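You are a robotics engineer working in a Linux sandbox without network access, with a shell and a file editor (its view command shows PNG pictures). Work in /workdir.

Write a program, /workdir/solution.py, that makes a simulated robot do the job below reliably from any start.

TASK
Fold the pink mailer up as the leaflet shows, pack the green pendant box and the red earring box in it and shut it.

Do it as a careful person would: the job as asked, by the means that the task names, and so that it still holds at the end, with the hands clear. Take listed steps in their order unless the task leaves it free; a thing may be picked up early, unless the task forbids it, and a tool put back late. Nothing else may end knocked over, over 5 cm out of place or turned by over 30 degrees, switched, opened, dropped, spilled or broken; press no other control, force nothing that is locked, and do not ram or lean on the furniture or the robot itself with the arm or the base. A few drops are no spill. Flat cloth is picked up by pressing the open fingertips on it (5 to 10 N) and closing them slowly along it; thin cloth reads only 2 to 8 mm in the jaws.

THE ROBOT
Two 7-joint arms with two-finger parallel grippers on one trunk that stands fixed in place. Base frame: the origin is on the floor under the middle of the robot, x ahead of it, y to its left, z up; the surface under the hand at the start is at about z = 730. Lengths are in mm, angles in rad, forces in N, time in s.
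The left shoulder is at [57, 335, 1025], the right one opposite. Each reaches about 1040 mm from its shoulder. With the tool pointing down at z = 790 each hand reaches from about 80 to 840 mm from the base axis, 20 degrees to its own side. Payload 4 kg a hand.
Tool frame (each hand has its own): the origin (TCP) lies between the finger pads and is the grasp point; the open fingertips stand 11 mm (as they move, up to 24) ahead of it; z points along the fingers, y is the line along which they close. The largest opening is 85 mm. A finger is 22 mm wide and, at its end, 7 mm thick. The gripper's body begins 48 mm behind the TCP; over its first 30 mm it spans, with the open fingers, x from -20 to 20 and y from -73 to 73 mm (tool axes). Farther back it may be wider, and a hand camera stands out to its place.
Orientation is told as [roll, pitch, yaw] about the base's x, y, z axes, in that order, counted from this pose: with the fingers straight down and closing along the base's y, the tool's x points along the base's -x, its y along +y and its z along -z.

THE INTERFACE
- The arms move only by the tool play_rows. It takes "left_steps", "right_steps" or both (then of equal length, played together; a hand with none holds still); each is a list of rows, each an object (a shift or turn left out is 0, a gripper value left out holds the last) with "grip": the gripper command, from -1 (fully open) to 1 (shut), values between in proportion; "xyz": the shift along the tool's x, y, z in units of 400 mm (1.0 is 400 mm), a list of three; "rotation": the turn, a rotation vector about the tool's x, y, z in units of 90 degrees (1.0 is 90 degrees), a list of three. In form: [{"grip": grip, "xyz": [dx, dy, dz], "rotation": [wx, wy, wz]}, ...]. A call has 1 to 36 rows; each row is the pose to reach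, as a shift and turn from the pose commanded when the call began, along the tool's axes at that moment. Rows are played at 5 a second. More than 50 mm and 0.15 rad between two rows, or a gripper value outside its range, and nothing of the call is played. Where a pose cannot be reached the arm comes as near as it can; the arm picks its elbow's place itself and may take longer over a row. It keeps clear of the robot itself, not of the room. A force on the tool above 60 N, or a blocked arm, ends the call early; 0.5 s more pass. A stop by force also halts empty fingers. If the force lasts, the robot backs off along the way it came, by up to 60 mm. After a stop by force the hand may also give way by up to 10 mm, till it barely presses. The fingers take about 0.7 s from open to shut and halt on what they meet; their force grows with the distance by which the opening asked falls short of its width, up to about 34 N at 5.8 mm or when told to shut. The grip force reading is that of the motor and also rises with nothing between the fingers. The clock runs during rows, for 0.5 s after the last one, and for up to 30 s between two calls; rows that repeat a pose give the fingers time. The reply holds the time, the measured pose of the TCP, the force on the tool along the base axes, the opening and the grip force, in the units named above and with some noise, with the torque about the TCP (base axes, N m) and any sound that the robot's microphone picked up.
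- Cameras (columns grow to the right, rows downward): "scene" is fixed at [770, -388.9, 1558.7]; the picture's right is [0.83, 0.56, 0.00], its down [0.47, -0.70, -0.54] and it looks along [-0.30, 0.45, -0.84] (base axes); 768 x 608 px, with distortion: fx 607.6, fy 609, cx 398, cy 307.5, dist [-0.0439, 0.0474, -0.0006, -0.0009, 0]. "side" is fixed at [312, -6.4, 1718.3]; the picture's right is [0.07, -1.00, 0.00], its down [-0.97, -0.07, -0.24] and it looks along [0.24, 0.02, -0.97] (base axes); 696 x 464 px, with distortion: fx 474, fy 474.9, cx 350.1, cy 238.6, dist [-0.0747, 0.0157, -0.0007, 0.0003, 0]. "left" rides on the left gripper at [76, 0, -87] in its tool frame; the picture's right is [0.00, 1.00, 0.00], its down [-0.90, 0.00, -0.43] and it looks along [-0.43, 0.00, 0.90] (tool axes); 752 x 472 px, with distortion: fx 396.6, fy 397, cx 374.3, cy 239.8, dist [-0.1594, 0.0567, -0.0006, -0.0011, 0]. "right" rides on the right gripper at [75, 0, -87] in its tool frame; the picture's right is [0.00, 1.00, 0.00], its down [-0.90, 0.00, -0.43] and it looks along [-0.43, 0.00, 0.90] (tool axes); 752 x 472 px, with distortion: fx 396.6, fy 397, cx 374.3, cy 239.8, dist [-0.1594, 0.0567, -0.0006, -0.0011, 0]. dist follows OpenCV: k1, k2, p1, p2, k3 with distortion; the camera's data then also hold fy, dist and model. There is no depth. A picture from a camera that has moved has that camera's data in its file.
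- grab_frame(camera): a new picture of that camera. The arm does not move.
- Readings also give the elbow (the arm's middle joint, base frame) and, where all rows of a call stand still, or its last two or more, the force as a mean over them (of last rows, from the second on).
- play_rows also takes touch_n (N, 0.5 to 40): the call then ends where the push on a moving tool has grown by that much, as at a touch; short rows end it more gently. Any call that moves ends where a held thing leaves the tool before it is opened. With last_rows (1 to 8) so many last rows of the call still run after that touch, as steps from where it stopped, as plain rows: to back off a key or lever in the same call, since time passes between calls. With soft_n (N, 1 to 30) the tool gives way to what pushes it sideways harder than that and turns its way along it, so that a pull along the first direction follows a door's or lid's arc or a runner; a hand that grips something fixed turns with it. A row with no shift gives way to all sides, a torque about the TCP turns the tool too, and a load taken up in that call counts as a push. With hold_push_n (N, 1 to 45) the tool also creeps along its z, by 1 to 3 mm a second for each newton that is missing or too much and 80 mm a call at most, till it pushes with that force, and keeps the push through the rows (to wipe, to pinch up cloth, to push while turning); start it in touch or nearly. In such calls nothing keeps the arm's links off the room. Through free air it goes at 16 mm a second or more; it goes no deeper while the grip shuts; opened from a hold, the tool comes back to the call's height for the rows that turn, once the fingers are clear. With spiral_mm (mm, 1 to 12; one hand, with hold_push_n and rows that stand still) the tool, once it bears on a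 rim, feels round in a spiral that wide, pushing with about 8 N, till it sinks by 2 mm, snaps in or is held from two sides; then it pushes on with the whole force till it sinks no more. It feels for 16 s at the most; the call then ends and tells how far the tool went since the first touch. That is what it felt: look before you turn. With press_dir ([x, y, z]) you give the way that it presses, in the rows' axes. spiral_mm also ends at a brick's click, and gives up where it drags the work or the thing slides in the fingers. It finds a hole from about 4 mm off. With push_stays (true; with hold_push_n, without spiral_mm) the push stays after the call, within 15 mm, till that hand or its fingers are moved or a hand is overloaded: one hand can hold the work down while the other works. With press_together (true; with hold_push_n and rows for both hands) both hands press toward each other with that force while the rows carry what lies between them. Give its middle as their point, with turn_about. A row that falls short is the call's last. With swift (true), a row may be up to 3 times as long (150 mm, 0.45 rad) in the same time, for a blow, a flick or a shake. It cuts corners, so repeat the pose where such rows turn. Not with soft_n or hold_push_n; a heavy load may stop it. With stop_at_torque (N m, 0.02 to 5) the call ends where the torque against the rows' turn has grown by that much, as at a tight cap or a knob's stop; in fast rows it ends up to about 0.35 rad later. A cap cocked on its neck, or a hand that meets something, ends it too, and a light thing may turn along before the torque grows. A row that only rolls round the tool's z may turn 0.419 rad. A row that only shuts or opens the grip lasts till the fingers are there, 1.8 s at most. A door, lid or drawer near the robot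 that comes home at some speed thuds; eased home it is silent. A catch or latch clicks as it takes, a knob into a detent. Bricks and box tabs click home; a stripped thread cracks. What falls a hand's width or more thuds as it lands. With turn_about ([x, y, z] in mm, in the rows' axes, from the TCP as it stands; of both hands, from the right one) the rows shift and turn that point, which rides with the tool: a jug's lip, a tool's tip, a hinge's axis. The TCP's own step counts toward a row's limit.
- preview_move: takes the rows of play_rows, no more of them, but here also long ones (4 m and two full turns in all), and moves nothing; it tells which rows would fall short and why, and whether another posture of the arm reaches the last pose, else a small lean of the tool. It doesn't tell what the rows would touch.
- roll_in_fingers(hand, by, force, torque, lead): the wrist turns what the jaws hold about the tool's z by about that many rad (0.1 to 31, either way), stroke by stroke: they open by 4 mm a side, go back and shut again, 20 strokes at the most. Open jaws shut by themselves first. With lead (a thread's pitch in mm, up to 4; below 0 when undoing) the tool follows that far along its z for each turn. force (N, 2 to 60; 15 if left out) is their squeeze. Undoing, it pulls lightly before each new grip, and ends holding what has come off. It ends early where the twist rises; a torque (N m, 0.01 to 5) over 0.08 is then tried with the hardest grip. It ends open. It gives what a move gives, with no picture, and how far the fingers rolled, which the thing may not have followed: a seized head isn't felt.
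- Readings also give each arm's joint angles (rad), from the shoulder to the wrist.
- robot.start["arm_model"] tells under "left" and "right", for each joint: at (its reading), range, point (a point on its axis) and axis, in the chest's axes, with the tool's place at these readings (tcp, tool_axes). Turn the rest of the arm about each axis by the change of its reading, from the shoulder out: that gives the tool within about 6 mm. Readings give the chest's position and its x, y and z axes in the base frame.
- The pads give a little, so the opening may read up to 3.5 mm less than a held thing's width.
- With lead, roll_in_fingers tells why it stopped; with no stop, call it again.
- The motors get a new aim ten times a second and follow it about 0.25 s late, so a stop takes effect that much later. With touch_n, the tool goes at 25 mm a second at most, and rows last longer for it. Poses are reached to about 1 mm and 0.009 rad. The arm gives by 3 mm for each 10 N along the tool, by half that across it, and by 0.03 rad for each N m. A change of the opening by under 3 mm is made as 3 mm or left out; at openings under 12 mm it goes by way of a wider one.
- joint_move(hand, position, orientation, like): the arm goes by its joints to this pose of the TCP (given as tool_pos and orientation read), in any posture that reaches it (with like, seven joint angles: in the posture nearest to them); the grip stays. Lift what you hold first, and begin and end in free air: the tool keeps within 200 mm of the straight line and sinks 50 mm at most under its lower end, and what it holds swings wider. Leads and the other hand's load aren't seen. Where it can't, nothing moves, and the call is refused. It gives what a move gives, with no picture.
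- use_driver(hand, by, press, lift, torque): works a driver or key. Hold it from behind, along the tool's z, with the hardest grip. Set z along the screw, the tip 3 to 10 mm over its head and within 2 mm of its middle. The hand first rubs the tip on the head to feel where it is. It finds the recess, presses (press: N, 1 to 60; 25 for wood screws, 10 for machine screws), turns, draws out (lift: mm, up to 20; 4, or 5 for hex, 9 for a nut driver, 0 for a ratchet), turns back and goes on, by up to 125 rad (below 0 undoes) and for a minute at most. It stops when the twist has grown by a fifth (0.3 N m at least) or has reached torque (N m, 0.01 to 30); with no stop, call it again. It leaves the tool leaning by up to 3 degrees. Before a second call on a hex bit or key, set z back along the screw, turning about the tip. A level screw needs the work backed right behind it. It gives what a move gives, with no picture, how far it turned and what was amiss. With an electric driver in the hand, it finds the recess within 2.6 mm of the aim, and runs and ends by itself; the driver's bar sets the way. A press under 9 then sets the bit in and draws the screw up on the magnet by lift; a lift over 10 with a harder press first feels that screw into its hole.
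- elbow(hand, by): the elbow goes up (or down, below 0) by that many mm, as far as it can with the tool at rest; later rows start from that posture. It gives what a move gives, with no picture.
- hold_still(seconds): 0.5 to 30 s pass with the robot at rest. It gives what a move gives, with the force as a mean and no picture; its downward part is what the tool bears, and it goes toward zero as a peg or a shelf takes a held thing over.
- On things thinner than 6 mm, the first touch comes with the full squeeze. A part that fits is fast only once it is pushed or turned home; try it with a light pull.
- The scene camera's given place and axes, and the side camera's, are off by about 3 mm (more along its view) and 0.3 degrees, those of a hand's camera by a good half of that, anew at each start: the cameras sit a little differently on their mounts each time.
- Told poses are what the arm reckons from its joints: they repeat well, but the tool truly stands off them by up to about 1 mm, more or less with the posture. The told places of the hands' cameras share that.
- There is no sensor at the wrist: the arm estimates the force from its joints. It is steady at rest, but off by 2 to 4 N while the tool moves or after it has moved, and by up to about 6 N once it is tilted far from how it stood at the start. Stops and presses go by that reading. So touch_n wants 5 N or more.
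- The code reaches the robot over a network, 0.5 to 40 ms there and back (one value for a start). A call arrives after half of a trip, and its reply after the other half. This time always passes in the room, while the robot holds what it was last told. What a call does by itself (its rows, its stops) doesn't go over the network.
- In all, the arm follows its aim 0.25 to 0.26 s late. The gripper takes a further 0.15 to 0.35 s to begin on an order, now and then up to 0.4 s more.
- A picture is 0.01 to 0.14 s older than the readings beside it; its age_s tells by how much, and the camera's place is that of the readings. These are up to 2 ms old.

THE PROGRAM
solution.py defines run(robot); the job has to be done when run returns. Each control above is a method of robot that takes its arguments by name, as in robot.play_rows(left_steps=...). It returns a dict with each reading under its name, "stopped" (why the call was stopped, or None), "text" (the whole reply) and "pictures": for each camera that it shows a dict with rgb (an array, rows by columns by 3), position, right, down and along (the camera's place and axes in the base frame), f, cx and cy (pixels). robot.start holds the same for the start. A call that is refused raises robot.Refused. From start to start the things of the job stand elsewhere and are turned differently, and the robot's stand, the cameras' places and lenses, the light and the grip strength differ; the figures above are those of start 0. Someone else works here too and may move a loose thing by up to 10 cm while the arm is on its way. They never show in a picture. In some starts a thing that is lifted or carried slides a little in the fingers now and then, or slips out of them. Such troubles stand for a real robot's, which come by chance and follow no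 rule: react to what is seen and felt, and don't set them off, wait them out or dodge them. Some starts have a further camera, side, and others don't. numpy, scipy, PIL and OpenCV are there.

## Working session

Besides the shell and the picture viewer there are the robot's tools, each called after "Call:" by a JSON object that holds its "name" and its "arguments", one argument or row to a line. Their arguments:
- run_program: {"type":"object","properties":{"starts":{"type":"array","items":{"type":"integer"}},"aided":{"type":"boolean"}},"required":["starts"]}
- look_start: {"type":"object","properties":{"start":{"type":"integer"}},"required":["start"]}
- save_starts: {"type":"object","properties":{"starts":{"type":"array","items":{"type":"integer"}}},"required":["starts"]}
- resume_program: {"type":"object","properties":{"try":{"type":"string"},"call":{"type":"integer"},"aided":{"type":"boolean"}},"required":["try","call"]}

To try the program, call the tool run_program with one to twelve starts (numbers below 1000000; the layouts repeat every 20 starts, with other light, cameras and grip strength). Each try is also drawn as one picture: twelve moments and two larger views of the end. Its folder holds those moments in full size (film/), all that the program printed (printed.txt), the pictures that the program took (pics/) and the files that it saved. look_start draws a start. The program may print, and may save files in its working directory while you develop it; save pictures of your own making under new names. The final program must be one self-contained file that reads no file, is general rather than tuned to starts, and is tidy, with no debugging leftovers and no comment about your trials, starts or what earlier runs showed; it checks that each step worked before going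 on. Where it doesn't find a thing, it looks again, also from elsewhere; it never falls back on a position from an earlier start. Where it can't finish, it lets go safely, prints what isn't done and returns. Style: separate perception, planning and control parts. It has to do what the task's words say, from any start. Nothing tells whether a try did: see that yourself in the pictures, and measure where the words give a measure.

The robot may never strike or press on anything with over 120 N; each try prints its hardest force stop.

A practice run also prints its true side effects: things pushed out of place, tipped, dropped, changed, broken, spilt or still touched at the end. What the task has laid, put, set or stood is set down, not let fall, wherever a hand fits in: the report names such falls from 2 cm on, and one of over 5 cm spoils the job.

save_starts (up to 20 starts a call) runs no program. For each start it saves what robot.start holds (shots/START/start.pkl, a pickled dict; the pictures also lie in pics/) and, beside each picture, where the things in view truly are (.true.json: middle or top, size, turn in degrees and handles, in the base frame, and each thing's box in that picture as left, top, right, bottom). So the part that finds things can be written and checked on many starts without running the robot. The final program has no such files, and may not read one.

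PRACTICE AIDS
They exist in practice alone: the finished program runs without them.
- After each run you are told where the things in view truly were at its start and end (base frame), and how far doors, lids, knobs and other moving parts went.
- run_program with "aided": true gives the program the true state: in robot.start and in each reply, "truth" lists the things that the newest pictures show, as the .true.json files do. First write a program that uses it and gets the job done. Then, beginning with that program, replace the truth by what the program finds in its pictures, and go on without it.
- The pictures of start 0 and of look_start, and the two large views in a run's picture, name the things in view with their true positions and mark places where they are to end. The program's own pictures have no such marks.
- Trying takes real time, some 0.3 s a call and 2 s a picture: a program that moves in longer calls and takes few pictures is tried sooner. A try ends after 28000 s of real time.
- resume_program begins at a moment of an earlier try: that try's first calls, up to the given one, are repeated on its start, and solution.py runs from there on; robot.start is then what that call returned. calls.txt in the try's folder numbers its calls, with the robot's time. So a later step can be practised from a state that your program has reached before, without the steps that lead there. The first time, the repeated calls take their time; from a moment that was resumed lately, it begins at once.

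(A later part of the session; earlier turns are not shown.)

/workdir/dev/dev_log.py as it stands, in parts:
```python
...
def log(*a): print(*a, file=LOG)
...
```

Call:
{"name": "run_program", "arguments": {
  "starts": [0,4,8,10,11,18,5,6],
  "aided": true
}}

```text
start 0: the program ran to its end; ended at 404 s after 202 calls; force stops 0; side effects: none; picture: runs/048_start0/film.png
truly, at the start (base frame, mm): pink mailer middle [476.0, 122.0, 731.0], turned -134.0 degrees; green pendant box middle [685.0, -175.0, 740.0], turned -107.0 degrees; pink mailer inside top [479.0, 119.0, 733.0], turned -134.0 degrees; red earring box middle [548.0, -150.0, 741.0], turned -92.0 degrees; folded teal t-shirt middle [515.0, -302.0, 760.0], turned -89.0 degrees; pink mailer left inner wall middle [605.0, 258.0, 731.0], turned to 0.0 degrees (shut 90.0, open 0.0); pink mailer left wall top middle [581.0, 232.0, 731.0], turned to 0.0 degrees (shut 90.0, open 0.0); pink mailer left outer wall middle [556.0, 206.0, 731.0], turned to -0.0 degrees (shut 90.0, open 0.0); pink mailer left front ear middle [486.0, 256.0, 731.0], turned to -0.0 degrees (shut 90.0, open 0.0); folded teal t-shirt middle [523.0, -298.0, 740.0], turned -91.0 degrees; pink mailer left back ear middle [610.0, 138.0, 731.0], turned to 0.0 degrees (shut 90.0, open 0.0); pink mailer right lid wing middle [535.0, -66.0, 731.0], turned to 0.0 degrees (shut 90.0, open 0.0); pink mailer front wall middle [414.0, 181.0, 731.0], turned to 0.0 degrees (shut 90.0, open 0.0); shirt tray middle [540.0, 494.0, 750.0], turned -90.0 degrees; blue t-shirt middle [638.0, 502.0, 757.0], its own corners (two of the hem, then the upper outer ends) [[686.0, 557.0, 769.0], [688.0, 406.0, 736.0], [542.0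, 487.0, 735.0], [669.0, 576.0, 761.0]], the middle of its top edge [683.0, 568.0, 736.0], 25% lying open; pink mailer right back ear middle [467.0, -12.0, 731.0], turned to 0.0 degrees (shut 90.0, open 0.0)
truly, at the end (base frame, mm): pink mailer middle [414.0, 67.0, 731.0], turned -88.0 degrees; green pendant box middle [685.0, -175.0, 740.0], turned -107.0 degrees; pink mailer inside top [418.0, 68.0, 733.0], turned -88.0 degrees; red earring box middle [690.0, -274.0, 741.0], turned 0.0 degrees; pink mailer tuck flap middle [489.0, 70.0, 929.0], turned to 0.2 degrees (shut 90.0, open 0.0); pink mailer right lid wing middle [482.0, -27.0, 848.0], turned to 0.3 degrees (shut 90.0, open 0.0); pink mailer left lid wing middle [477.0, 165.0, 848.0], turned to 0.3 degrees (shut 90.0, open 0.0); pink mailer lid middle [480.0, 69.0, 848.0], turned to -1.3 degrees (shut 90.0, open 0.0); pink mailer right front ear middle [381.0, -14.0, 766.0], turned to 88.2 degrees (shut 90.0, open 0.0); pink mailer left front ear middle [343.0, 167.0, 761.0], turned to -25.1 degrees (shut 90.0, open 0.0); pink mailer right back ear middle [450.0, -19.0, 765.0], turned to 72.6 degrees (shut 90.0, open 0.0); pink mailer front wall middle [355.0, 66.0, 763.0], turned to 81.7 degrees (shut 90.0, open 0.0); pink mailer right outer wall middle [417.0, -48.0, 732.0], turned to 0.1 degrees (shut 90.0, open 0.0); pink mailer right wall top middle [418.0, -84.0, 732.0], turned to -0.5 degrees (shut 90.0, open 0.0); pink mailer right inner wall middle [419.0, -120.0, 732.0], turned to 0.8 degrees (shut 90.0, open 0.0); pink mailer back wall middle [471.0, 69.0, 764.0], turned to 84.9 degrees (shut 90.0, open 0.0)
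truly, parts that move: pink mailer left inner wall turns from 90 (shut) to 0 (open) degrees: 0 at the start, 0 to 0 on the way, -0 at the end; pink mailer left wall top turns from 90 (shut) to 0 (open) degrees: 0 at the start, 0 to 0 on the way, -0 at the end; pink mailer left outer wall turns from 90 (shut) to 0 (open) degrees: -0 at the start, -0.3 to 0.6 on the way, 0 at the end; pink mailer left front ear turns from 90 (shut) to 0 (open) degrees: -0 at the start, -33.4 to -0 on the way, -25.1 at the end; pink mailer left back ear turns from 90 (shut) to 0 (open) degrees: 0 at the start, -27.8 to 0.4 on the way, -19.7 at the end; pink mailer right lid wing turns from 90 (shut) to 0 (open) degrees: 0 at the start, 0 to 0.3 on the way, 0.3 at the end; pink mailer front wall turns from 90 (shut) to 0 (open) degrees: 0 at the start, 0 to 150.1 on the way, 81.7 at the end; pink mailer right back ear turns from 90 (shut) to 0 (open) degrees: 0 at the start, -27.8 to 127.1 on the way, 72.6 at the end
SUB 143 LFE -8 -24
SUB 169 LFE 20 -25
SUB 196 LFE 20 -25
Stopped: folding the left ears in did not work. #200 t404
back=85 flap=0 front=82 LBE=-20 LFE=-25 LI=-0 LO=0 LS=-0 LW=0 lid=-1 RBE=73 RFE=88 RI=1 RO=0 RS=-0 RW=0 -67,414,2

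start 4: the program ran to its end; ended at 337 s after 192 calls; force stops 0; side effects: none; picture: runs/048_start4/film.png
truly, at the start (base frame, mm): pink mailer middle [383.0, 232.0, 731.0], turned -106.0 degrees; green pendant box middle [606.0, 4.0, 740.0], turned -99.0 degrees; pink mailer inside top [387.0, 231.0, 733.0], turned -106.0 degrees; red earring box middle [485.0, -1.0, 741.0], turned -95.0 degrees; yellow duster middle [370.0, -438.0, 742.0], its own corners [[471.0, -392.0, 739.0], [443.0, -459.0, 737.0], [286.0, -507.0, 731.0], [272.0, -371.0, 731.0]], 40% lying open; pink flannel middle [609.0, -423.0, 749.0], its own corners [[602.0, -442.0, 731.0], [640.0, -512.0, 731.0], [664.0, -470.0, 749.0], [532.0, -362.0, 731.0]], 23% lying open; pink mailer left outer wall middle [415.0, 344.0, 731.0], turned to -0.0 degrees (shut 90.0, open 0.0); pink mailer left wall top middle [424.0, 378.0, 731.0], turned to 0.0 degrees (shut 90.0, open 0.0); pink mailer left inner wall middle [434.0, 412.0, 731.0], turned to 0.0 degrees (shut 90.0, open 0.0); pink mailer left back ear middle [493.0, 309.0, 731.0], turned to 0.0 degrees (shut 90.0, open 0.0); pink mailer left front ear middle [330.0, 355.0, 731.0], turned to -0.0 degrees (shut 90.0, open 0.0); pink mailer back wall middle [467.0, 208.0, 731.0], turned to -0.0 degrees (shut 90.0, open 0.0); pink mailer front wall middle [300.0, 255.0, 731.0], turned to 0.0 degrees (shut 90.0, open 0.0); pink mailer left lid wing middle [574.0, 278.0, 731.0], turned to 0.0 degrees (shut 90.0, open 0.0); pink mailer lid middle [548.0, 186.0, 731.0], turned to -0.0 degrees (shut 90.0, open 0.0); pink mailer right outer wall middle [352.0, 120.0, 731.0], turned to -0.0 degrees (shut 90.0, open 0.0)
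truly, at the end (base frame, mm): pink mailer middle [426.0, 222.0, 731.0], turned -88.0 degrees; green pendant box middle [606.0, 4.0, 740.0], turned -99.0 degrees; pink mailer inside top [430.0, 222.0, 733.0], turned -88.0 degrees; red earring box middle [636.0, -94.0, 741.0], turned 0.0 degrees; pink mailer tuck flap middle [519.0, 225.0, 926.0], turned to 0.2 degrees (shut 90.0, open 0.0); pink mailer right lid wing middle [506.0, 129.0, 847.0], turned to 0.1 degrees (shut 90.0, open 0.0); pink mailer lid middle [503.0, 225.0, 847.0], turned to 0.2 degrees (shut 90.0, open 0.0); pink mailer left lid wing middle [500.0, 321.0, 847.0], turned to 0.2 degrees (shut 90.0, open 0.0); pink mailer right front ear middle [361.0, 118.0, 761.0], turned to -23.8 degrees (shut 90.0, open 0.0); pink mailer left front ear middle [357.0, 323.0, 761.0], turned to -17.3 degrees (shut 90.0, open 0.0); pink mailer right back ear middle [466.0, 139.0, 767.0], turned to 77.9 degrees (shut 90.0, open 0.0); pink mailer front wall middle [367.0, 220.0, 763.0], turned to 82.2 degrees (shut 90.0, open 0.0); pink mailer right outer wall middle [429.0, 106.0, 731.0], turned to -0.0 degrees (shut 90.0, open 0.0); pink mailer right wall top middle [430.0, 71.0, 732.0], turned to 0.2 degrees (shut 90.0, open 0.0); pink mailer right inner wall middle [431.0, 35.0, 732.0], turned to 0.0 degrees (shut 90.0, open 0.0); pink mailer back wall middle [486.0, 224.0, 764.0], turned to 78.4 degrees (shut 90.0, open 0.0)
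truly, parts that move: pink mailer left outer wall turns from 90 (shut) to 0 (open) degrees: -0 at the start, -0 to 0.5 on the way, 0.1 at the end; pink mailer left wall top turns from 90 (shut) to 0 (open) degrees: 0 at the start, 0 to 0 on the way, -0 at the end; pink mailer left inner wall turns from 90 (shut) to 0 (open) degrees: 0 at the start, 0 to 0 on the way, -0 at the end; pink mailer left back ear turns from 90 (shut) to 0 (open) degrees: 0 at the start, -27.8 to 0.2 on the way, -11 at the end; pink mailer left front ear turns from 90 (shut) to 0 (open) degrees: -0 at the start, -40.6 to -0 on the way, -17.3 at the end; pink mailer back wall turns from 90 (shut) to 0 (open) degrees: -0 at the start, -0 to 148 on the way, 78.4 at the end; pink mailer front wall turns from 90 (shut) to 0 (open) degrees: 0 at the start, 0 to 151.9 on the way, 82.2 at the end; pink mailer left lid wing turns from 90 (shut) to 0 (open) degrees: 0 at the start, 0 to 0.3 on the way, 0.2 at the end
While raising the front wall: the red earring box is not where it was.
While raising the front wall: the red earring box is not where it was.
SUB 151 RFE -2 -22
SUB 169 RFE -5 -23
SUB 186 RFE 0 -24
Stopped: folding the right ears in did not work. #190 t337
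back=78 flap=0 front=82 LBE=-11 LFE=-17 LI=-0 LO=0 LS=-0 LW=0 lid=0 RBE=78 RFE=-24 RI=0 RO=-0 RS=0 RW=0 -222,426,2

start 8: the program ran to its end; ended at 303 s after 156 calls; force stops 0; side effects: none; picture: runs/048_start8/film.png
truly, at the start (base frame, mm): pink mailer middle [495.0, 283.0, 731.0], turned -97.0 degrees; green pendant box middle [681.0, -1.0, 740.0], turned -87.0 degrees; pink mailer inside top [499.0, 283.0, 733.0], turned -97.0 degrees; red earring box middle [580.0, 16.0, 741.0], turned -99.0 degrees; yellow duster middle [420.0, -438.0, 742.0], its own corners [[521.0, -392.0, 739.0], [493.0, -459.0, 737.0], [336.0, -507.0, 731.0], [322.0, -371.0, 731.0]], 40% lying open; pink mailer left outer wall middle [509.0, 398.0, 731.0], turned to -0.0 degrees (shut 90.0, open 0.0); pink mailer left wall top middle [513.0, 434.0, 731.0], turned to 0.0 degrees (shut 90.0, open 0.0); pink mailer left front ear middle [423.0, 396.0, 731.0], turned to -0.0 degrees (shut 90.0, open 0.0); pink mailer left inner wall middle [517.0, 469.0, 731.0], turned to 0.0 degrees (shut 90.0, open 0.0); pink mailer left back ear middle [592.0, 376.0, 731.0], turned to 0.0 degrees (shut 90.0, open 0.0); pink mailer front wall middle [409.0, 294.0, 731.0], turned to 0.0 degrees (shut 90.0, open 0.0); pink mailer back wall middle [581.0, 273.0, 731.0], turned to -0.0 degrees (shut 90.0, open 0.0); pink flannel middle [659.0, -423.0, 749.0], its own corners [[652.0, -442.0, 731.0], [690.0, -513.0, 731.0], [714.0, -470.0, 749.0], [582.0, -363.0, 731.0]], 23% lying open; pink mailer left lid wing middle [676.0, 358.0, 731.0], turned to 0.0 degrees (shut 90.0, open 0.0); pink mailer right front ear middle [398.0, 190.0, 731.0], turned to -0.0 degrees (shut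 90.0, open 0.0); pink mailer right outer wall middle [481.0, 168.0, 731.0], turned to -0.0 degrees (shut 90.0, open 0.0)
truly, at the end (base frame, mm): pink mailer middle [388.0, 205.0, 731.0], turned -88.0 degrees; green pendant box middle [681.0, -1.0, 740.0], turned -87.0 degrees; pink mailer inside top [392.0, 205.0, 733.0], turned -88.0 degrees; red earring box middle [588.0, -16.0, 741.0], turned -90.0 degrees; pink mailer tuck flap middle [479.0, 208.0, 927.0], turned to 0.2 degrees (shut 90.0, open 0.0); pink mailer right lid wing middle [468.0, 112.0, 847.0], turned to 0.1 degrees (shut 90.0, open 0.0); pink mailer left lid wing middle [460.0, 303.0, 847.0], turned to 0.4 degrees (shut 90.0, open 0.0); pink mailer lid middle [464.0, 208.0, 847.0], turned to 0.1 degrees (shut 90.0, open 0.0); pink mailer left front ear middle [319.0, 305.0, 761.0], turned to -17.2 degrees (shut 90.0, open 0.0); pink mailer right front ear middle [325.0, 100.0, 761.0], turned to -23.4 degrees (shut 90.0, open 0.0); pink mailer right back ear middle [429.0, 121.0, 766.0], turned to 76.7 degrees (shut 90.0, open 0.0); pink mailer front wall middle [330.0, 202.0, 763.0], turned to 81.4 degrees (shut 90.0, open 0.0); pink mailer right outer wall middle [393.0, 89.0, 732.0], turned to 0.1 degrees (shut 90.0, open 0.0); pink mailer right wall top middle [394.0, 53.0, 732.0], turned to -0.8 degrees (shut 90.0, open 0.0); pink mailer right inner wall middle [396.0, 18.0, 732.0], turned to 1.0 degrees (shut 90.0, open 0.0); pink mailer left back ear middle [449.0, 310.0, 761.0], turned to -10.9 degrees (shut 90.0, open 0.0)
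truly, parts that move: pink mailer left outer wall turns from 90 (shut) to 0 (open) degrees: -0 at the start, -0 to 0.8 on the way, 0.3 at the end; pink mailer left wall top turns from 90 (shut) to 0 (open) degrees: 0 at the start, 0 to 0 on the way, -0 at the end; pink mailer left front ear turns from 90 (shut) to 0 (open) degrees: -0 at the start, -39.6 to -0 on the way, -17.2 at the end; pink mailer left inner wall turns from 90 (shut) to 0 (open) degrees: 0 at the start, 0 to 0 on the way, 0 at the end; pink mailer left back ear turns from 90 (shut) to 0 (open) degrees: 0 at the start, -27.8 to 0.4 on the way, -10.9 at the end; pink mailer front wall turns from 90 (shut) to 0 (open) degrees: 0 at the start, 0 to 151.6 on the way, 81.4 at the end; pink mailer back wall turns from 90 (shut) to 0 (open) degrees: -0 at the start, -0 to 148.2 on the way, 79.2 at the end; pink mailer left lid wing turns from 90 (shut) to 0 (open) degrees: 0 at the start, 0 to 0.4 on the way, 0.4 at the end
SUB 116 RFE -3 -22
SUB 133 RFE 0 -23
SUB 150 RFE 28 -23
Stopped: folding the right ears in did not work. #154 t303
back=79 flap=0 front=81 LBE=-11 LFE=-17 LI=0 LO=0 LS=-0 LW=0 lid=0 RBE=77 RFE=-23 RI=1 RO=0 RS=-1 RW=0 -205,388,2

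start 10: the program ran to its end; ended at 331 s after 178 calls; force stops 0; side effects: none; picture: runs/048_start10/film.png
truly, at the start (base frame, mm): pink mailer middle [558.0, 21.0, 731.0], turned -47.0 degrees; green pendant box middle [735.0, -231.0, 740.0], turned -74.0 degrees; pink mailer inside top [561.0, 23.0, 733.0], turned -47.0 degrees; red earring box middle [597.0, -199.0, 741.0], turned -96.0 degrees; folded teal t-shirt middle [565.0, -351.0, 760.0], turned -89.0 degrees; pink mailer left back ear middle [549.0, 155.0, 731.0], turned to 0.0 degrees (shut 90.0, open 0.0); pink mailer left outer wall middle [478.0, 105.0, 731.0], turned to -0.0 degrees (shut 90.0, open 0.0); pink mailer left wall top middle [454.0, 131.0, 731.0], turned to 0.0 degrees (shut 90.0, open 0.0); folded teal t-shirt middle [573.0, -348.0, 740.0], turned -91.0 degrees; pink mailer left inner wall middle [430.0, 157.0, 731.0], turned to 0.0 degrees (shut 90.0, open 0.0); pink mailer back wall middle [621.0, 80.0, 731.0], turned to -0.0 degrees (shut 90.0, open 0.0); pink mailer left lid wing middle [617.0, 208.0, 731.0], turned to 0.0 degrees (shut 90.0, open 0.0); pink mailer left front ear middle [425.0, 38.0, 731.0], turned to -0.0 degrees (shut 90.0, open 0.0); pink mailer lid middle [683.0, 138.0, 731.0], turned to -0.0 degrees (shut 90.0, open 0.0); pink mailer front wall middle [495.0, -38.0, 731.0], turned to 0.0 degrees (shut 90.0, open 0.0); pink mailer right front ear middle [567.0, -113.0, 731.0], turned to -0.0 degrees (shut 90.0, open 0.0)
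truly, at the end (base frame, mm): pink mailer middle [443.0, 41.0, 731.0], turned -89.0 degrees; green pendant box middle [735.0, -231.0, 740.0], turned -74.0 degrees; pink mailer inside top [447.0, 41.0, 733.0], turned -89.0 degrees; red earring box middle [745.0, -322.0, 741.0], turned 0.0 degrees; pink mailer tuck flap middle [528.0, 43.0, 928.0], turned to 0.2 degrees (shut 90.0, open 0.0); pink mailer right lid wing middle [518.0, -53.0, 848.0], turned to 0.2 degrees (shut 90.0, open 0.0); pink mailer lid middle [515.0, 43.0, 848.0], turned to 0.3 degrees (shut 90.0, open 0.0); pink mailer left lid wing middle [513.0, 139.0, 848.0], turned to 0.1 degrees (shut 90.0, open 0.0); pink mailer left front ear middle [376.0, 142.0, 761.0], turned to -17.1 degrees (shut 90.0, open 0.0); pink mailer right front ear middle [378.0, -62.0, 761.0], turned to -23.7 degrees (shut 90.0, open 0.0); pink mailer right back ear middle [481.0, -43.0, 766.0], turned to 78.6 degrees (shut 90.0, open 0.0); pink mailer front wall middle [385.0, 40.0, 763.0], turned to 82.4 degrees (shut 90.0, open 0.0); pink mailer right outer wall middle [446.0, -75.0, 732.0], turned to 0.0 degrees (shut 90.0, open 0.0); pink mailer right wall top middle [447.0, -111.0, 732.0], turned to -0.4 degrees (shut 90.0, open 0.0); pink mailer right inner wall middle [448.0, -146.0, 732.0], turned to 0.7 degrees (shut 90.0, open 0.0); pink mailer back wall middle [503.0, 42.0, 764.0], turned to 81.0 degrees (shut 90.0, open 0.0)
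truly, parts that move: pink mailer left back ear turns from 90 (shut) to 0 (open) degrees: 0 at the start, -25.5 to 0.2 on the way, -9.7 at the end; pink mailer left outer wall turns from 90 (shut) to 0 (open) degrees: -0 at the start, -0.2 to 0.3 on the way, 0.1 at the end; pink mailer left wall top turns from 90 (shut) to 0 (open) degrees: 0 at the start, 0 to 0 on the way, -0 at the end; pink mailer left inner wall turns from 90 (shut) to 0 (open) degrees: 0 at the start, 0 to 0 on the way, -0 at the end; pink mailer back wall turns from 90 (shut) to 0 (open) degrees: -0 at the start, -0 to 147.3 on the way, 81 at the end; pink mailer left lid wing turns from 90 (shut) to 0 (open) degrees: 0 at the start, 0 to 0.1 on the way, 0.1 at the end; pink mailer left front ear turns from 90 (shut) to 0 (open) degrees: -0 at the start, -39.8 to -0 on the way, -17.1 at the end; pink mailer lid turns from 90 (shut) to 0 (open) degrees: -0 at the start, -0 to 3.4 on the way, 0.3 at the end
While raising the front wall: the red earring box is not where it was.
SUB 136 RFE 79 -22
SUB 154 RFE 0 -23
SUB 172 RFE 28 -24
Stopped: folding the right ears in did not work. #176 t330
back=81 flap=0 front=82 LBE=-10 LFE=-17 LI=-0 LO=0 LS=-0 LW=0 lid=0 RBE=79 RFE=-24 RI=1 RO=0 RS=-0 RW=0 -41,443,1

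start 11: the program ran to its end; ended at 355 s after 194 calls; force stops 0; side effects: none; picture: runs/048_start11/film.png
truly, at the start (base frame, mm): pink mailer middle [323.0, 48.0, 731.0], turned -70.0 degrees; green pendant box middle [593.0, -145.0, 740.0], turned -99.0 degrees; pink mailer inside top [327.0, 49.0, 733.0], turned -70.0 degrees; red earring box middle [503.0, -140.0, 741.0], turned -106.0 degrees; folded teal t-shirt middle [415.0, -302.0, 760.0], turned -89.0 degrees; folded teal t-shirt middle [423.0, -298.0, 740.0], turned -91.0 degrees; pink mailer left lid wing middle [451.0, 197.0, 731.0], turned to 0.0 degrees (shut 90.0, open 0.0); pink mailer tuck flap middle [560.0, 135.0, 731.0], turned to -0.0 degrees (shut 90.0, open 0.0); pink mailer lid middle [484.0, 107.0, 731.0], turned to -0.0 degrees (shut 90.0, open 0.0); pink mailer right inner wall middle [388.0, -128.0, 731.0], turned to 0.0 degrees (shut 90.0, open 0.0); pink mailer left back ear middle [367.0, 175.0, 731.0], turned to 0.0 degrees (shut 90.0, open 0.0); pink mailer back wall middle [404.0, 78.0, 731.0], turned to -0.0 degrees (shut 90.0, open 0.0); pink mailer right wall top middle [375.0, -95.0, 731.0], turned to 0.0 degrees (shut 90.0, open 0.0); pink mailer right lid wing middle [517.0, 17.0, 731.0], turned to 0.0 degrees (shut 90.0, open 0.0); pink flannel middle [559.0, -573.0, 749.0], its own corners [[552.0, -592.0, 731.0], [590.0, -663.0, 731.0], [614.0, -620.0, 749.0], [482.0, -513.0, 731.0]], 23% lying open; mailer leaflet middle [765.0, 49.0, 863.0], turned -89.0 degrees
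truly, at the end (base frame, mm): pink mailer middle [419.0, 67.0, 731.0], turned -87.0 degrees; green pendant box middle [641.0, -153.0, 740.0], turned -90.0 degrees; pink mailer inside top [423.0, 68.0, 733.0], turned -87.0 degrees; red earring box middle [588.0, -237.0, 741.0], turned -90.0 degrees; pink mailer tuck flap middle [531.0, 73.0, 921.0], turned to 0.2 degrees (shut 90.0, open 0.0); pink mailer right lid wing middle [512.0, -24.0, 844.0], turned to 0.3 degrees (shut 90.0, open 0.0); pink mailer lid middle [507.0, 72.0, 844.0], turned to 0.2 degrees (shut 90.0, open 0.0); pink mailer left lid wing middle [502.0, 168.0, 844.0], turned to 0.3 degrees (shut 90.0, open 0.0); pink mailer left front ear middle [349.0, 166.0, 762.0], turned to -17.9 degrees (shut 90.0, open 0.0); pink mailer right front ear middle [357.0, -38.0, 761.0], turned to -24.1 degrees (shut 90.0, open 0.0); pink mailer right back ear middle [464.0, -12.0, 768.0], turned to 86.7 degrees (shut 90.0, open 0.0); pink mailer front wall middle [361.0, 64.0, 763.0], turned to 83.3 degrees (shut 90.0, open 0.0); pink mailer right wall top middle [427.0, -84.0, 732.0], turned to 0.0 degrees (shut 90.0, open 0.0); pink mailer right outer wall middle [425.0, -48.0, 732.0], turned to 0.0 degrees (shut 90.0, open 0.0); pink mailer right inner wall middle [429.0, -119.0, 732.0], turned to 0.5 degrees (shut 90.0, open 0.0); pink mailer left wall top middle [411.0, 219.0, 732.0], turned to 0.0 degrees (shut 90.0, open 0.0)
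truly, parts that move: pink mailer left lid wing turns from 90 (shut) to 0 (open) degrees: 0 at the start, 0 to 0.4 on the way, 0.3 at the end; pink mailer tuck flap turns from 90 (shut) to 0 (open) degrees: -0 at the start, -0 to 0.3 on the way, 0.2 at the end; pink mailer lid turns from 90 (shut) to 0 (open) degrees: -0 at the start, -0 to 3.4 on the way, 0.2 at the end; pink mailer right inner wall turns from 90 (shut) to 0 (open) degrees: 0 at the start, 0 to 0.6 on the way, 0.5 at the end; pink mailer left back ear turns from 90 (shut) to 0 (open) degrees: 0 at the start, -27.6 to 0.3 on the way, -10.8 at the end; pink mailer back wall turns from 90 (shut) to 0 (open) degrees: -0 at the start, -0 to 147.9 on the way, 72.9 at the end; pink mailer right wall top turns from 90 (shut) to 0 (open) degrees: 0 at the start, -0.2 to 0 on the way, 0 at the end; pink mailer right lid wing turns from 90 (shut) to 0 (open) degrees: 0 at the start, 0 to 0.3 on the way, 0.3 at the end
SUB 147 RFE -5 -23
SUB 170 RFE -8 -24
SUB 188 RFE 0 -24
Stopped: folding the right ears in did not work. #192 t355
back=73 flap=0 front=83 LBE=-11 LFE=-18 LI=-0 LO=0 LS=0 LW=0 lid=0 RBE=87 RFE=-24 RI=0 RO=0 RS=0 RW=0 -67,419,3

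start 18: the program ran to its end; ended at 325 s after 167 calls; force stops 0; side effects: none; picture: runs/048_start18/film.png
truly, at the start (base frame, mm): pink mailer middle [426.0, 125.0, 731.0], turned -84.0 degrees; green pendant box middle [702.0, -121.0, 740.0], turned -113.0 degrees; pink mailer inside top [430.0, 125.0, 733.0], turned -84.0 degrees; red earring box middle [562.0, -76.0, 741.0], turned -82.0 degrees; pink mailer left back ear middle [500.0, 237.0, 731.0], turned to 0.0 degrees (shut 90.0, open 0.0); pink mailer back wall middle [512.0, 134.0, 731.0], turned to -0.0 degrees (shut 90.0, open 0.0); pink mailer left lid wing middle [586.0, 238.0, 731.0], turned to 0.0 degrees (shut 90.0, open 0.0); pink mailer left outer wall middle [414.0, 240.0, 731.0], turned to -0.0 degrees (shut 90.0, open 0.0); pink mailer left wall top middle [410.0, 276.0, 731.0], turned to 0.0 degrees (shut 90.0, open 0.0); pink mailer lid middle [596.0, 143.0, 731.0], turned to -0.0 degrees (shut 90.0, open 0.0); pink mailer left inner wall middle [406.0, 311.0, 731.0], turned to 0.0 degrees (shut 90.0, open 0.0); folded teal t-shirt middle [515.0, -252.0, 760.0], turned -89.0 degrees; pink mailer left front ear middle [330.0, 219.0, 731.0], turned to -0.0 degrees (shut 90.0, open 0.0); pink mailer right back ear middle [521.0, 31.0, 731.0], turned to 0.0 degrees (shut 90.0, open 0.0); pink mailer tuck flap middle [677.0, 151.0, 731.0], turned to -0.0 degrees (shut 90.0, open 0.0); pink mailer front wall middle [340.0, 116.0, 731.0], turned to 0.0 degrees (shut 90.0, open 0.0)
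truly, at the end (base frame, mm): pink mailer middle [409.0, 113.0, 731.0], turned -88.0 degrees; green pendant box middle [702.0, -121.0, 740.0], turned -113.0 degrees; pink mailer inside top [413.0, 113.0, 733.0], turned -88.0 degrees; red earring box middle [581.0, -106.0, 741.0], turned -90.0 degrees; pink mailer tuck flap middle [493.0, 117.0, 928.0], turned to 0.2 degrees (shut 90.0, open 0.0); pink mailer right lid wing middle [485.0, 20.0, 848.0], turned to 0.2 degrees (shut 90.0, open 0.0); pink mailer lid middle [481.0, 116.0, 848.0], turned to 0.2 degrees (shut 90.0, open 0.0); pink mailer left lid wing middle [476.0, 212.0, 848.0], turned to 0.1 degrees (shut 90.0, open 0.0); pink mailer left front ear middle [339.0, 213.0, 761.0], turned to -16.3 degrees (shut 90.0, open 0.0); pink mailer right front ear middle [344.0, 9.0, 761.0], turned to -26.1 degrees (shut 90.0, open 0.0); pink mailer right back ear middle [482.0, 15.0, 761.0], turned to -25.6 degrees (shut 90.0, open 0.0); pink mailer front wall middle [350.0, 110.0, 763.0], turned to 81.1 degrees (shut 90.0, open 0.0); pink mailer right outer wall middle [414.0, -3.0, 731.0], turned to -0.0 degrees (shut 90.0, open 0.0); pink mailer right wall top middle [415.0, -39.0, 732.0], turned to 0.1 degrees (shut 90.0, open 0.0); pink mailer right inner wall middle [417.0, -74.0, 732.0], turned to 0.0 degrees (shut 90.0, open 0.0); pink mailer back wall middle [468.0, 116.0, 764.0], turned to 81.1 degrees (shut 90.0, open 0.0)
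truly, parts that move: pink mailer left back ear turns from 90 (shut) to 0 (open) degrees: 0 at the start, -27.8 to 0.1 on the way, -11.4 at the end; pink mailer back wall turns from 90 (shut) to 0 (open) degrees: -0 at the start, -0 to 148.3 on the way, 81.1 at the end; pink mailer left lid wing turns from 90 (shut) to 0 (open) degrees: 0 at the start, 0 to 0.1 on the way, 0.1 at the end; pink mailer left outer wall turns from 90 (shut) to 0 (open) degrees: -0 at the start, -0.1 to 0.2 on the way, 0.1 at the end; pink mailer left wall top turns from 90 (shut) to 0 (open) degrees: 0 at the start, 0 to 0 on the way, -0 at the end; pink mailer lid turns from 90 (shut) to 0 (open) degrees: -0 at the start, -0 to 3.5 on the way, 0.2 at the end; pink mailer left inner wall turns from 90 (shut) to 0 (open) degrees: 0 at the start, 0 to 0 on the way, -0 at the end; pink mailer left front ear turns from 90 (shut) to 0 (open) degrees: -0 at the start, -37.9 to -0 on the way, -16.3 at the end
SUB 115 RFE 0 -26
SUB 138 RFE 0 -26
SUB 138 RBE 93 -25
SUB 161 RFE 0 -26
SUB 161 RBE 88 -26
Stopped: folding the right ears in did not work. #165 t325
back=81 flap=0 front=81 LBE=-11 LFE=-16 LI=-0 LO=0 LS=-0 LW=0 lid=0 RBE=-26 RFE=-26 RI=0 RO=-0 RS=0 RW=0 -113,409,2

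start 5: the program ran to its end; ended at 373 s after 228 calls; force stops 0; side effects: none; picture: runs/048_start5/film.png
truly, at the start (base frame, mm): pink mailer middle [342.0, 219.0, 731.0], turned -117.0 degrees; green pendant box middle [581.0, -44.0, 740.0], turned -64.0 degrees; pink mailer inside top [345.0, 217.0, 733.0], turned -117.0 degrees; red earring box middle [498.0, -37.0, 741.0], turned -88.0 degrees; blue t-shirt middle [537.0, 602.0, 757.0], its own corners (two of the hem, then the upper outer ends) [[586.0, 657.0, 769.0], [588.0, 506.0, 736.0], [442.0, 587.0, 735.0], [569.0, 676.0, 761.0]], the middle of its top edge [583.0, 668.0, 736.0], 25% lying open; shirt tray middle [440.0, 594.0, 750.0], turned -90.0 degrees; folded teal t-shirt middle [415.0, -201.0, 760.0], turned -89.0 degrees; folded teal t-shirt middle [423.0, -198.0, 740.0], turned -91.0 degrees; pink mailer left inner wall middle [427.0, 386.0, 731.0], turned to 0.0 degrees (shut 90.0, open 0.0); pink mailer right lid wing middle [451.0, 56.0, 731.0], turned to 0.0 degrees (shut 90.0, open 0.0); purple t-shirt middle [346.0, 585.0, 754.0], its own corners (two of the hem, then the upper outer ends) [[302.0, 607.0, 735.0], [334.0, 603.0, 736.0], [284.0, 616.0, 737.0], [376.0, 532.0, 735.0]], the middle of its top edge [353.0, 654.0, 736.0], 28% lying open; pink mailer left wall top middle [411.0, 354.0, 731.0], turned to 0.0 degrees (shut 90.0, open 0.0); pink mailer right back ear middle [371.0, 88.0, 731.0], turned to 0.0 degrees (shut 90.0, open 0.0); pink mailer left outer wall middle [394.0, 322.0, 731.0], turned to -0.0 degrees (shut 90.0, open 0.0); pink mailer tuck flap middle [567.0, 105.0, 731.0], turned to -0.0 degrees (shut 90.0, open 0.0); pink mailer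 lid middle [495.0, 141.0, 731.0], turned to -0.0 degrees (shut 90.0, open 0.0)
truly, at the end (base frame, mm): pink mailer middle [427.0, 180.0, 731.0], turned -87.0 degrees; green pendant box middle [581.0, -44.0, 740.0], turned -64.0 degrees; pink mailer inside top [431.0, 180.0, 733.0], turned -87.0 degrees; red earring box middle [600.0, -130.0, 741.0], turned -89.0 degrees; pink mailer tuck flap middle [513.0, 184.0, 927.0], turned to 0.3 degrees (shut 90.0, open 0.0); pink mailer right lid wing middle [504.0, 87.0, 847.0], turned to 0.1 degrees (shut 90.0, open 0.0); pink mailer lid middle [500.0, 183.0, 847.0], turned to 0.3 degrees (shut 90.0, open 0.0); pink mailer left lid wing middle [495.0, 279.0, 847.0], turned to 0.7 degrees (shut 90.0, open 0.0); pink mailer right front ear middle [363.0, 75.0, 761.0], turned to -25.0 degrees (shut 90.0, open 0.0); pink mailer left front ear middle [356.0, 279.0, 761.0], turned to -17.7 degrees (shut 90.0, open 0.0); pink mailer right back ear middle [467.0, 96.0, 766.0], turned to 76.4 degrees (shut 90.0, open 0.0); pink mailer front wall middle [368.0, 177.0, 763.0], turned to 81.4 degrees (shut 90.0, open 0.0); pink mailer right outer wall middle [432.0, 64.0, 732.0], turned to 0.0 degrees (shut 90.0, open 0.0); pink mailer right wall top middle [434.0, 28.0, 732.0], turned to 0.2 degrees (shut 90.0, open 0.0); pink mailer right inner wall middle [435.0, -7.0, 732.0], turned to -0.0 degrees (shut 90.0, open 0.0); pink mailer back wall middle [486.0, 182.0, 764.0], turned to 80.5 degrees (shut 90.0, open 0.0)
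truly, parts that move: pink mailer left inner wall turns from 90 (shut) to 0 (open) degrees: 0 at the start, -0.1 to 0 on the way, -0 at the end; pink mailer right lid wing turns from 90 (shut) to 0 (open) degrees: 0 at the start, 0 to 0.1 on the way, 0.1 at the end; pink mailer left wall top turns from 90 (shut) to 0 (open) degrees: 0 at the start, -0.1 to 0 on the way, 0 at the end; pink mailer right back ear turns from 90 (shut) to 0 (open) degrees: 0 at the start, -27.8 to 131.9 on the way, 76.4 at the end; pink mailer left outer wall turns from 90 (shut) to 0 (open) degrees: -0 at the start, -0 to 0.8 on the way, 0.1 at the end; pink mailer tuck flap turns from 90 (shut) to 0 (open) degrees: -0 at the start, -0 to 0.3 on the way, 0.3 at the end; pink mailer lid turns from 90 (shut) to 0 (open) degrees: -0 at the start, -0.1 to 3.5 on the way, 0.3 at the end; pink mailer left front ear turns from 90 (shut) to 0 (open) degrees: -0 at the start, -40.7 to -0 on the way, -17.7 at the end
While raising the front wall: the red earring box is not where it was.
While raising the front wall: the red earring box is not where it was.
While raising the front wall: the red earring box is not where it was.
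SUB 186 RFE 0 -24
SUB 204 RFE 0 -25
SUB 222 RFE 28 -25
Stopped: folding the right ears in did not work. #226 t373
back=80 flap=0 front=81 LBE=-11 LFE=-18 LI=-0 LO=0 LS=0 LW=1 lid=0 RBE=76 RFE=-25 RI=-0 RO=0 RS=0 RW=0 -180,427,3

start 6: the program ran to its end; ended at 352 s after 190 calls; force stops 0; side effects: none; picture: runs/048_start6/film.png
truly, at the start (base frame, mm): pink mailer middle [354.0, -13.0, 731.0], turned -100.0 degrees; green pendant box middle [598.0, -216.0, 740.0], turned -80.0 degrees; pink mailer inside top [358.0, -14.0, 733.0], turned -100.0 degrees; red earring box middle [469.0, -209.0, 741.0], turned -90.0 degrees; folded teal t-shirt middle [415.0, -352.0, 760.0], turned -89.0 degrees; pink mailer left lid wing middle [540.0, 51.0, 731.0], turned to 0.0 degrees (shut 90.0, open 0.0); pink mailer left back ear middle [456.0, 74.0, 731.0], turned to 0.0 degrees (shut 90.0, open 0.0); folded teal t-shirt middle [423.0, -348.0, 740.0], turned -91.0 degrees; pink mailer left inner wall middle [387.0, 171.0, 731.0], turned to 0.0 degrees (shut 90.0, open 0.0); pink mailer left wall top middle [381.0, 136.0, 731.0], turned to 0.0 degrees (shut 90.0, open 0.0); pink mailer left outer wall middle [374.0, 101.0, 731.0], turned to -0.0 degrees (shut 90.0, open 0.0); pink mailer lid middle [523.0, -43.0, 731.0], turned to -0.0 degrees (shut 90.0, open 0.0); pink mailer back wall middle [439.0, -28.0, 731.0], turned to -0.0 degrees (shut 90.0, open 0.0); pink mailer right lid wing middle [506.0, -138.0, 731.0], turned to 0.0 degrees (shut 90.0, open 0.0); pink mailer tuck flap middle [602.0, -58.0, 731.0], turned to -0.0 degrees (shut 90.0, open 0.0); mailer leaflet middle [767.0, -15.0, 863.0], turned -88.0 degrees
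truly, at the end (base frame, mm): pink mailer middle [418.0, 35.0, 732.0], turned -87.0 degrees; green pendant box middle [635.0, -219.0, 740.0], turned -90.0 degrees; pink mailer inside top [422.0, 35.0, 733.0], turned -87.0 degrees; red earring box middle [607.0, -304.0, 741.0], turned 0.0 degrees; pink mailer tuck flap middle [515.0, 40.0, 925.0], turned to 0.2 degrees (shut 90.0, open 0.0); pink mailer right lid wing middle [504.0, -57.0, 846.0], turned to 0.3 degrees (shut 90.0, open 0.0); pink mailer lid middle [499.0, 39.0, 846.0], turned to 3.6 degrees (shut 90.0, open 0.0); pink mailer left lid wing middle [494.0, 135.0, 846.0], turned to 0.1 degrees (shut 90.0, open 0.0); pink mailer right front ear middle [355.0, -70.0, 761.0], turned to -24.2 degrees (shut 90.0, open 0.0); pink mailer left front ear middle [348.0, 134.0, 761.0], turned to -17.7 degrees (shut 90.0, open 0.0); pink mailer right back ear middle [461.0, -44.0, 768.0], turned to 86.7 degrees (shut 90.0, open 0.0); pink mailer front wall middle [360.0, 32.0, 763.0], turned to 82.3 degrees (shut 90.0, open 0.0); pink mailer right outer wall middle [424.0, -81.0, 732.0], turned to 0.0 degrees (shut 90.0, open 0.0); pink mailer right wall top middle [425.0, -117.0, 732.0], turned to -0.5 degrees (shut 90.0, open 0.0); pink mailer right inner wall middle [427.0, -152.0, 732.0], turned to 1.0 degrees (shut 90.0, open 0.0); pink mailer back wall middle [480.0, 38.0, 763.0], turned to 75.1 degrees (shut 90.0, open 0.0)
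truly, parts that move: pink mailer left lid wing turns from 90 (shut) to 0 (open) degrees: 0 at the start, 0 to 0.1 on the way, 0.1 at the end; pink mailer left back ear turns from 90 (shut) to 0 (open) degrees: 0 at the start, -25.7 to 0.1 on the way, -10 at the end; pink mailer left inner wall turns from 90 (shut) to 0 (open) degrees: 0 at the start, -0.1 to 0 on the way, -0.1 at the end; pink mailer left wall top turns from 90 (shut) to 0 (open) degrees: 0 at the start, -0.1 to 0 on the way, 0 at the end; pink mailer left outer wall turns from 90 (shut) to 0 (open) degrees: -0 at the start, -0.5 to 0.2 on the way, 0.1 at the end; pink mailer lid turns from 90 (shut) to 0 (open) degrees: -0 at the start, -0 to 6.9 on the way, 3.6 at the end; pink mailer back wall turns from 90 (shut) to 0 (open) degrees: -0 at the start, -0 to 147.3 on the way, 75.1 at the end; pink mailer right lid wing turns from 90 (shut) to 0 (open) degrees: 0 at the start, 0 to 0.3 on the way, 0.3 at the end
SUB 143 RFE -3 -24
SUB 166 RFE 0 -24
SUB 184 RFE 0 -24
Stopped: folding the right ears in did not work. #188 t352
back=75 flap=0 front=82 LBE=-10 LFE=-18 LI=-0 LO=0 LS=0 LW=0 lid=4 RBE=87 RFE=-24 RI=1 RO=0 RS=-0 RW=0 -35,418,3
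```

```bash
tail -30 /tmp/mem.txt | awk 'NR%3==0' ; cd /workdir/runs/048_start8; cat > /workdir/dev/lg.sh <<'E'
#!/bin/bash
# lg.sh run from to
grep -v BOX /workdir/runs/$1/log.txt | sed 's/|j[-0-9,]*\]/]/g' | awk -v A=$2 -v B=$3 '/^#/{n=substr($1,2)+0} n>=A&&n<=B' | cut -c1-${4:-190}
E
chmod +x /workdir/dev/lg.sh; /workdir/dev/lg.sh 048_start8 70 120
```

```text
17:33:52 1191 2793 0.11
17:36:52 1191 2793 0.11
17:39:52 1193 2791 0.14
17:42:52 1195 2788 0.11
17:45:52 812 3171 0.11
17:48:52 453 3530 0.02
#70 t128 overbend_walls:1240/turn_to L[47,-131,100|0,-2,-1|w0] R[146,0,60|-0,-2,3|w76] 
  CONFIRM False err 1.8,0.2,-0.1 n214 m0.96
#73 t129 overbend_walls:1241/hold_down R[145,-0,9|-2,-3,4|w76] 
#74 t131 overbend_walls:1241/press R[144,-1,7|-1,-4,28|w80] 
#75 t132 overbend_walls:1241/press R[145,-1,7|1,-5,43|w81] 
#76 t134 overbend_walls:1241/press R[144,-1,7|-3,-4,45|w83] 
  CONFIRM False err 1.8,0.2,-0.1 n133 m0.72
#79 t138 overbend_walls:1244 L[48,-130,53|-1,-2,-0|w0] R[145,-2,7|1,-6,44|w82]  ['left hand out of reach, approached as far as the arm can: row 3 (row 3: joint 4 at its end (1 is at the shou
#80 t142 overbend_walls:1245/push_round L[47,-26,32|-2,-16,27|w0] R[144,-2,7|1,-6,45|w82] front=142 LFE=-7 RFE=-7 RI=2
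#81 t149 overbend_walls:1245/wait L[47,-22,26|-1,-8,9|w0] R[145,-2,7|1,-6,44|w82] front=152 LFE=-40 RFE=-40
#82 t151 overbend_walls:1245/push_round L[47,-79,50|0,-1,0|w0] R[145,-1,7|1,-6,44|w82] front=89 LFE=-17 RFE=-17
#83 t152 overbend_walls:1246 L[47,-79,101|1,-2,-1|w0] R[145,-1,7|1,-6,44|w82] 
#84 t156 overbend_walls:1248 L[48,229,139|2,-3,0|w0] R[145,-1,7|1,-6,44|w82] 
#85 t162 overbend_walls:1249 L[48,54,105|2,-2,1|w0] R[145,-1,7|1,-6,45|w82] back=95 lid=4
#86 t165 overbend_walls:1250/push_round L[47,30,32|-2,8,19|w0] R[145,-2,7|1,-6,45|w82] back=140 LBE=-5 lid=0 RBE=-5
#87 t173 overbend_walls:1250/wait L[47,26,27|-1,5,9|w0] R[145,-2,7|1,-6,44|w82] back=148 LBE=-28 RBE=-28
#88 t174 overbend_walls:1250/push_round L[48,65,46|1,-1,1|w0] R[145,-2,7|1,-7,44|w82] back=90 LBE=-11 RBE=-11
#89 t179 overbend_walls:1251 L[-137,111,266|1,-2,-0|w0] R[145,-2,7|1,-7,44|w82] back=86
#90 t180 overbend_walls:1252/ease R[144,0,10|-0,-2,3|w74]  STOP stopped in row 4 (right hand): the held thing left the tool; the commanded 
#91 t181 overbend_walls:1252/ease R[145,0,10|-0,-2,3|w77] 
#92 t190 look:1080/views L[-125,-94,292|0,-1,-0|w85] R[129,-23,292|-0,-2,2|w85] 
  LOOK err 1.9,-0.9,0.3 sup 0.88 back=84/86 front=88/88 LFE=1/-17 LBE=4/-11 RFE=2/-17 0.3s
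===== folding the right ears in
#95 t195 fold_ears:1256/turn_to L[-35,-26,100|-1,-2,1|w0] R[152,-31,100|1,-3,4|w0] 
  CONFIRM False err 1.9,-0.9,0.3 n244 m0.93
#98 t197 fold_ears:1257/hold_down L[-34,-8,6|1,-2,0|w0] 
#99 t198 fold_ears:1257/press L[-34,-8,5|2,0,37|w0] front=86
  CONFIRM False err 1.9,-0.9,0.3 n156 m0.87
#102 t200 fold_ears:1261 L[-34,-8,5|2,0,36|w0] R[145,-78,26|1,-4,4|w0] 
#103 t204 fold_ears:1262/push_round L[-34,-8,4|-2,1,37|w0] R[62,-33,14|-1,-2,4|w0] front=84 RFE=-22 @p-205,389,1
#104 t210 fold_ears:1262/wait L[-34,-8,4|-2,0,38|w0] R[61,-34,14|0,-2,4|w0] 
#105 t211 fold_ears:1262/push_round L[-34,-8,4|-2,0,37|w0] R[106,-33,14|-0,-4,4|w0] 
#106 t212 fold_ears:1263 L[-34,-8,4|-2,1,38|w0] R[151,-34,27|1,-1,2|w0] 
#107 t214 fold_ears:1261 L[-35,-8,4|-2,0,38|w0] R[147,74,27|0,-2,3|w0] 
#108 t219 fold_ears:1262/push_round L[-34,-7,4|-5,-0,38|w0] R[64,26,14|1,-2,5|w0] back=80 RBE=132
#109 t225 fold_ears:1262/wait L[-34,-7,4|-5,-0,38|w0] R[64,26,14|1,-1,4|w0] 
#110 t226 fold_ears:1262/push_round L[-34,-7,4|-5,-0,39|w0] R[107,24,13|-0,-2,5|w0] RBE=77
#111 t228 fold_ears:1263 L[-34,-8,4|-5,-0,38|w0] R[153,23,25|1,-1,4|w0] 
#112 t229 fold_ears:1269 L[-34,-8,4|-5,-0,38|w0] R[154,-36,26|-0,-3,4|w0] 
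#113 t230 fold_ears:1270/ease L[-32,-8,6|0,-1,0|w0] 
#114 t236 look:1080/views L[-127,-92,292|-1,-1,-0|w85] R[130,-30,292|0,-3,4|w85] 
  LOOK err 1.2,0.1,0.1 sup 0.95 RFE=-3/-22 RBE=76/77 0.4s
#117 t241 fold_ears:1256/turn_to L[-35,-24,99|-1,-2,-0|w0] R[151,-29,100|0,-4,3|w0] 
  CONFIRM False err 1.2,0.1,0.1 n255 m0.96
#120 t243 fold_ears:1257/hold_down L[-35,-7,6|0,-3,-1|w0] 
```

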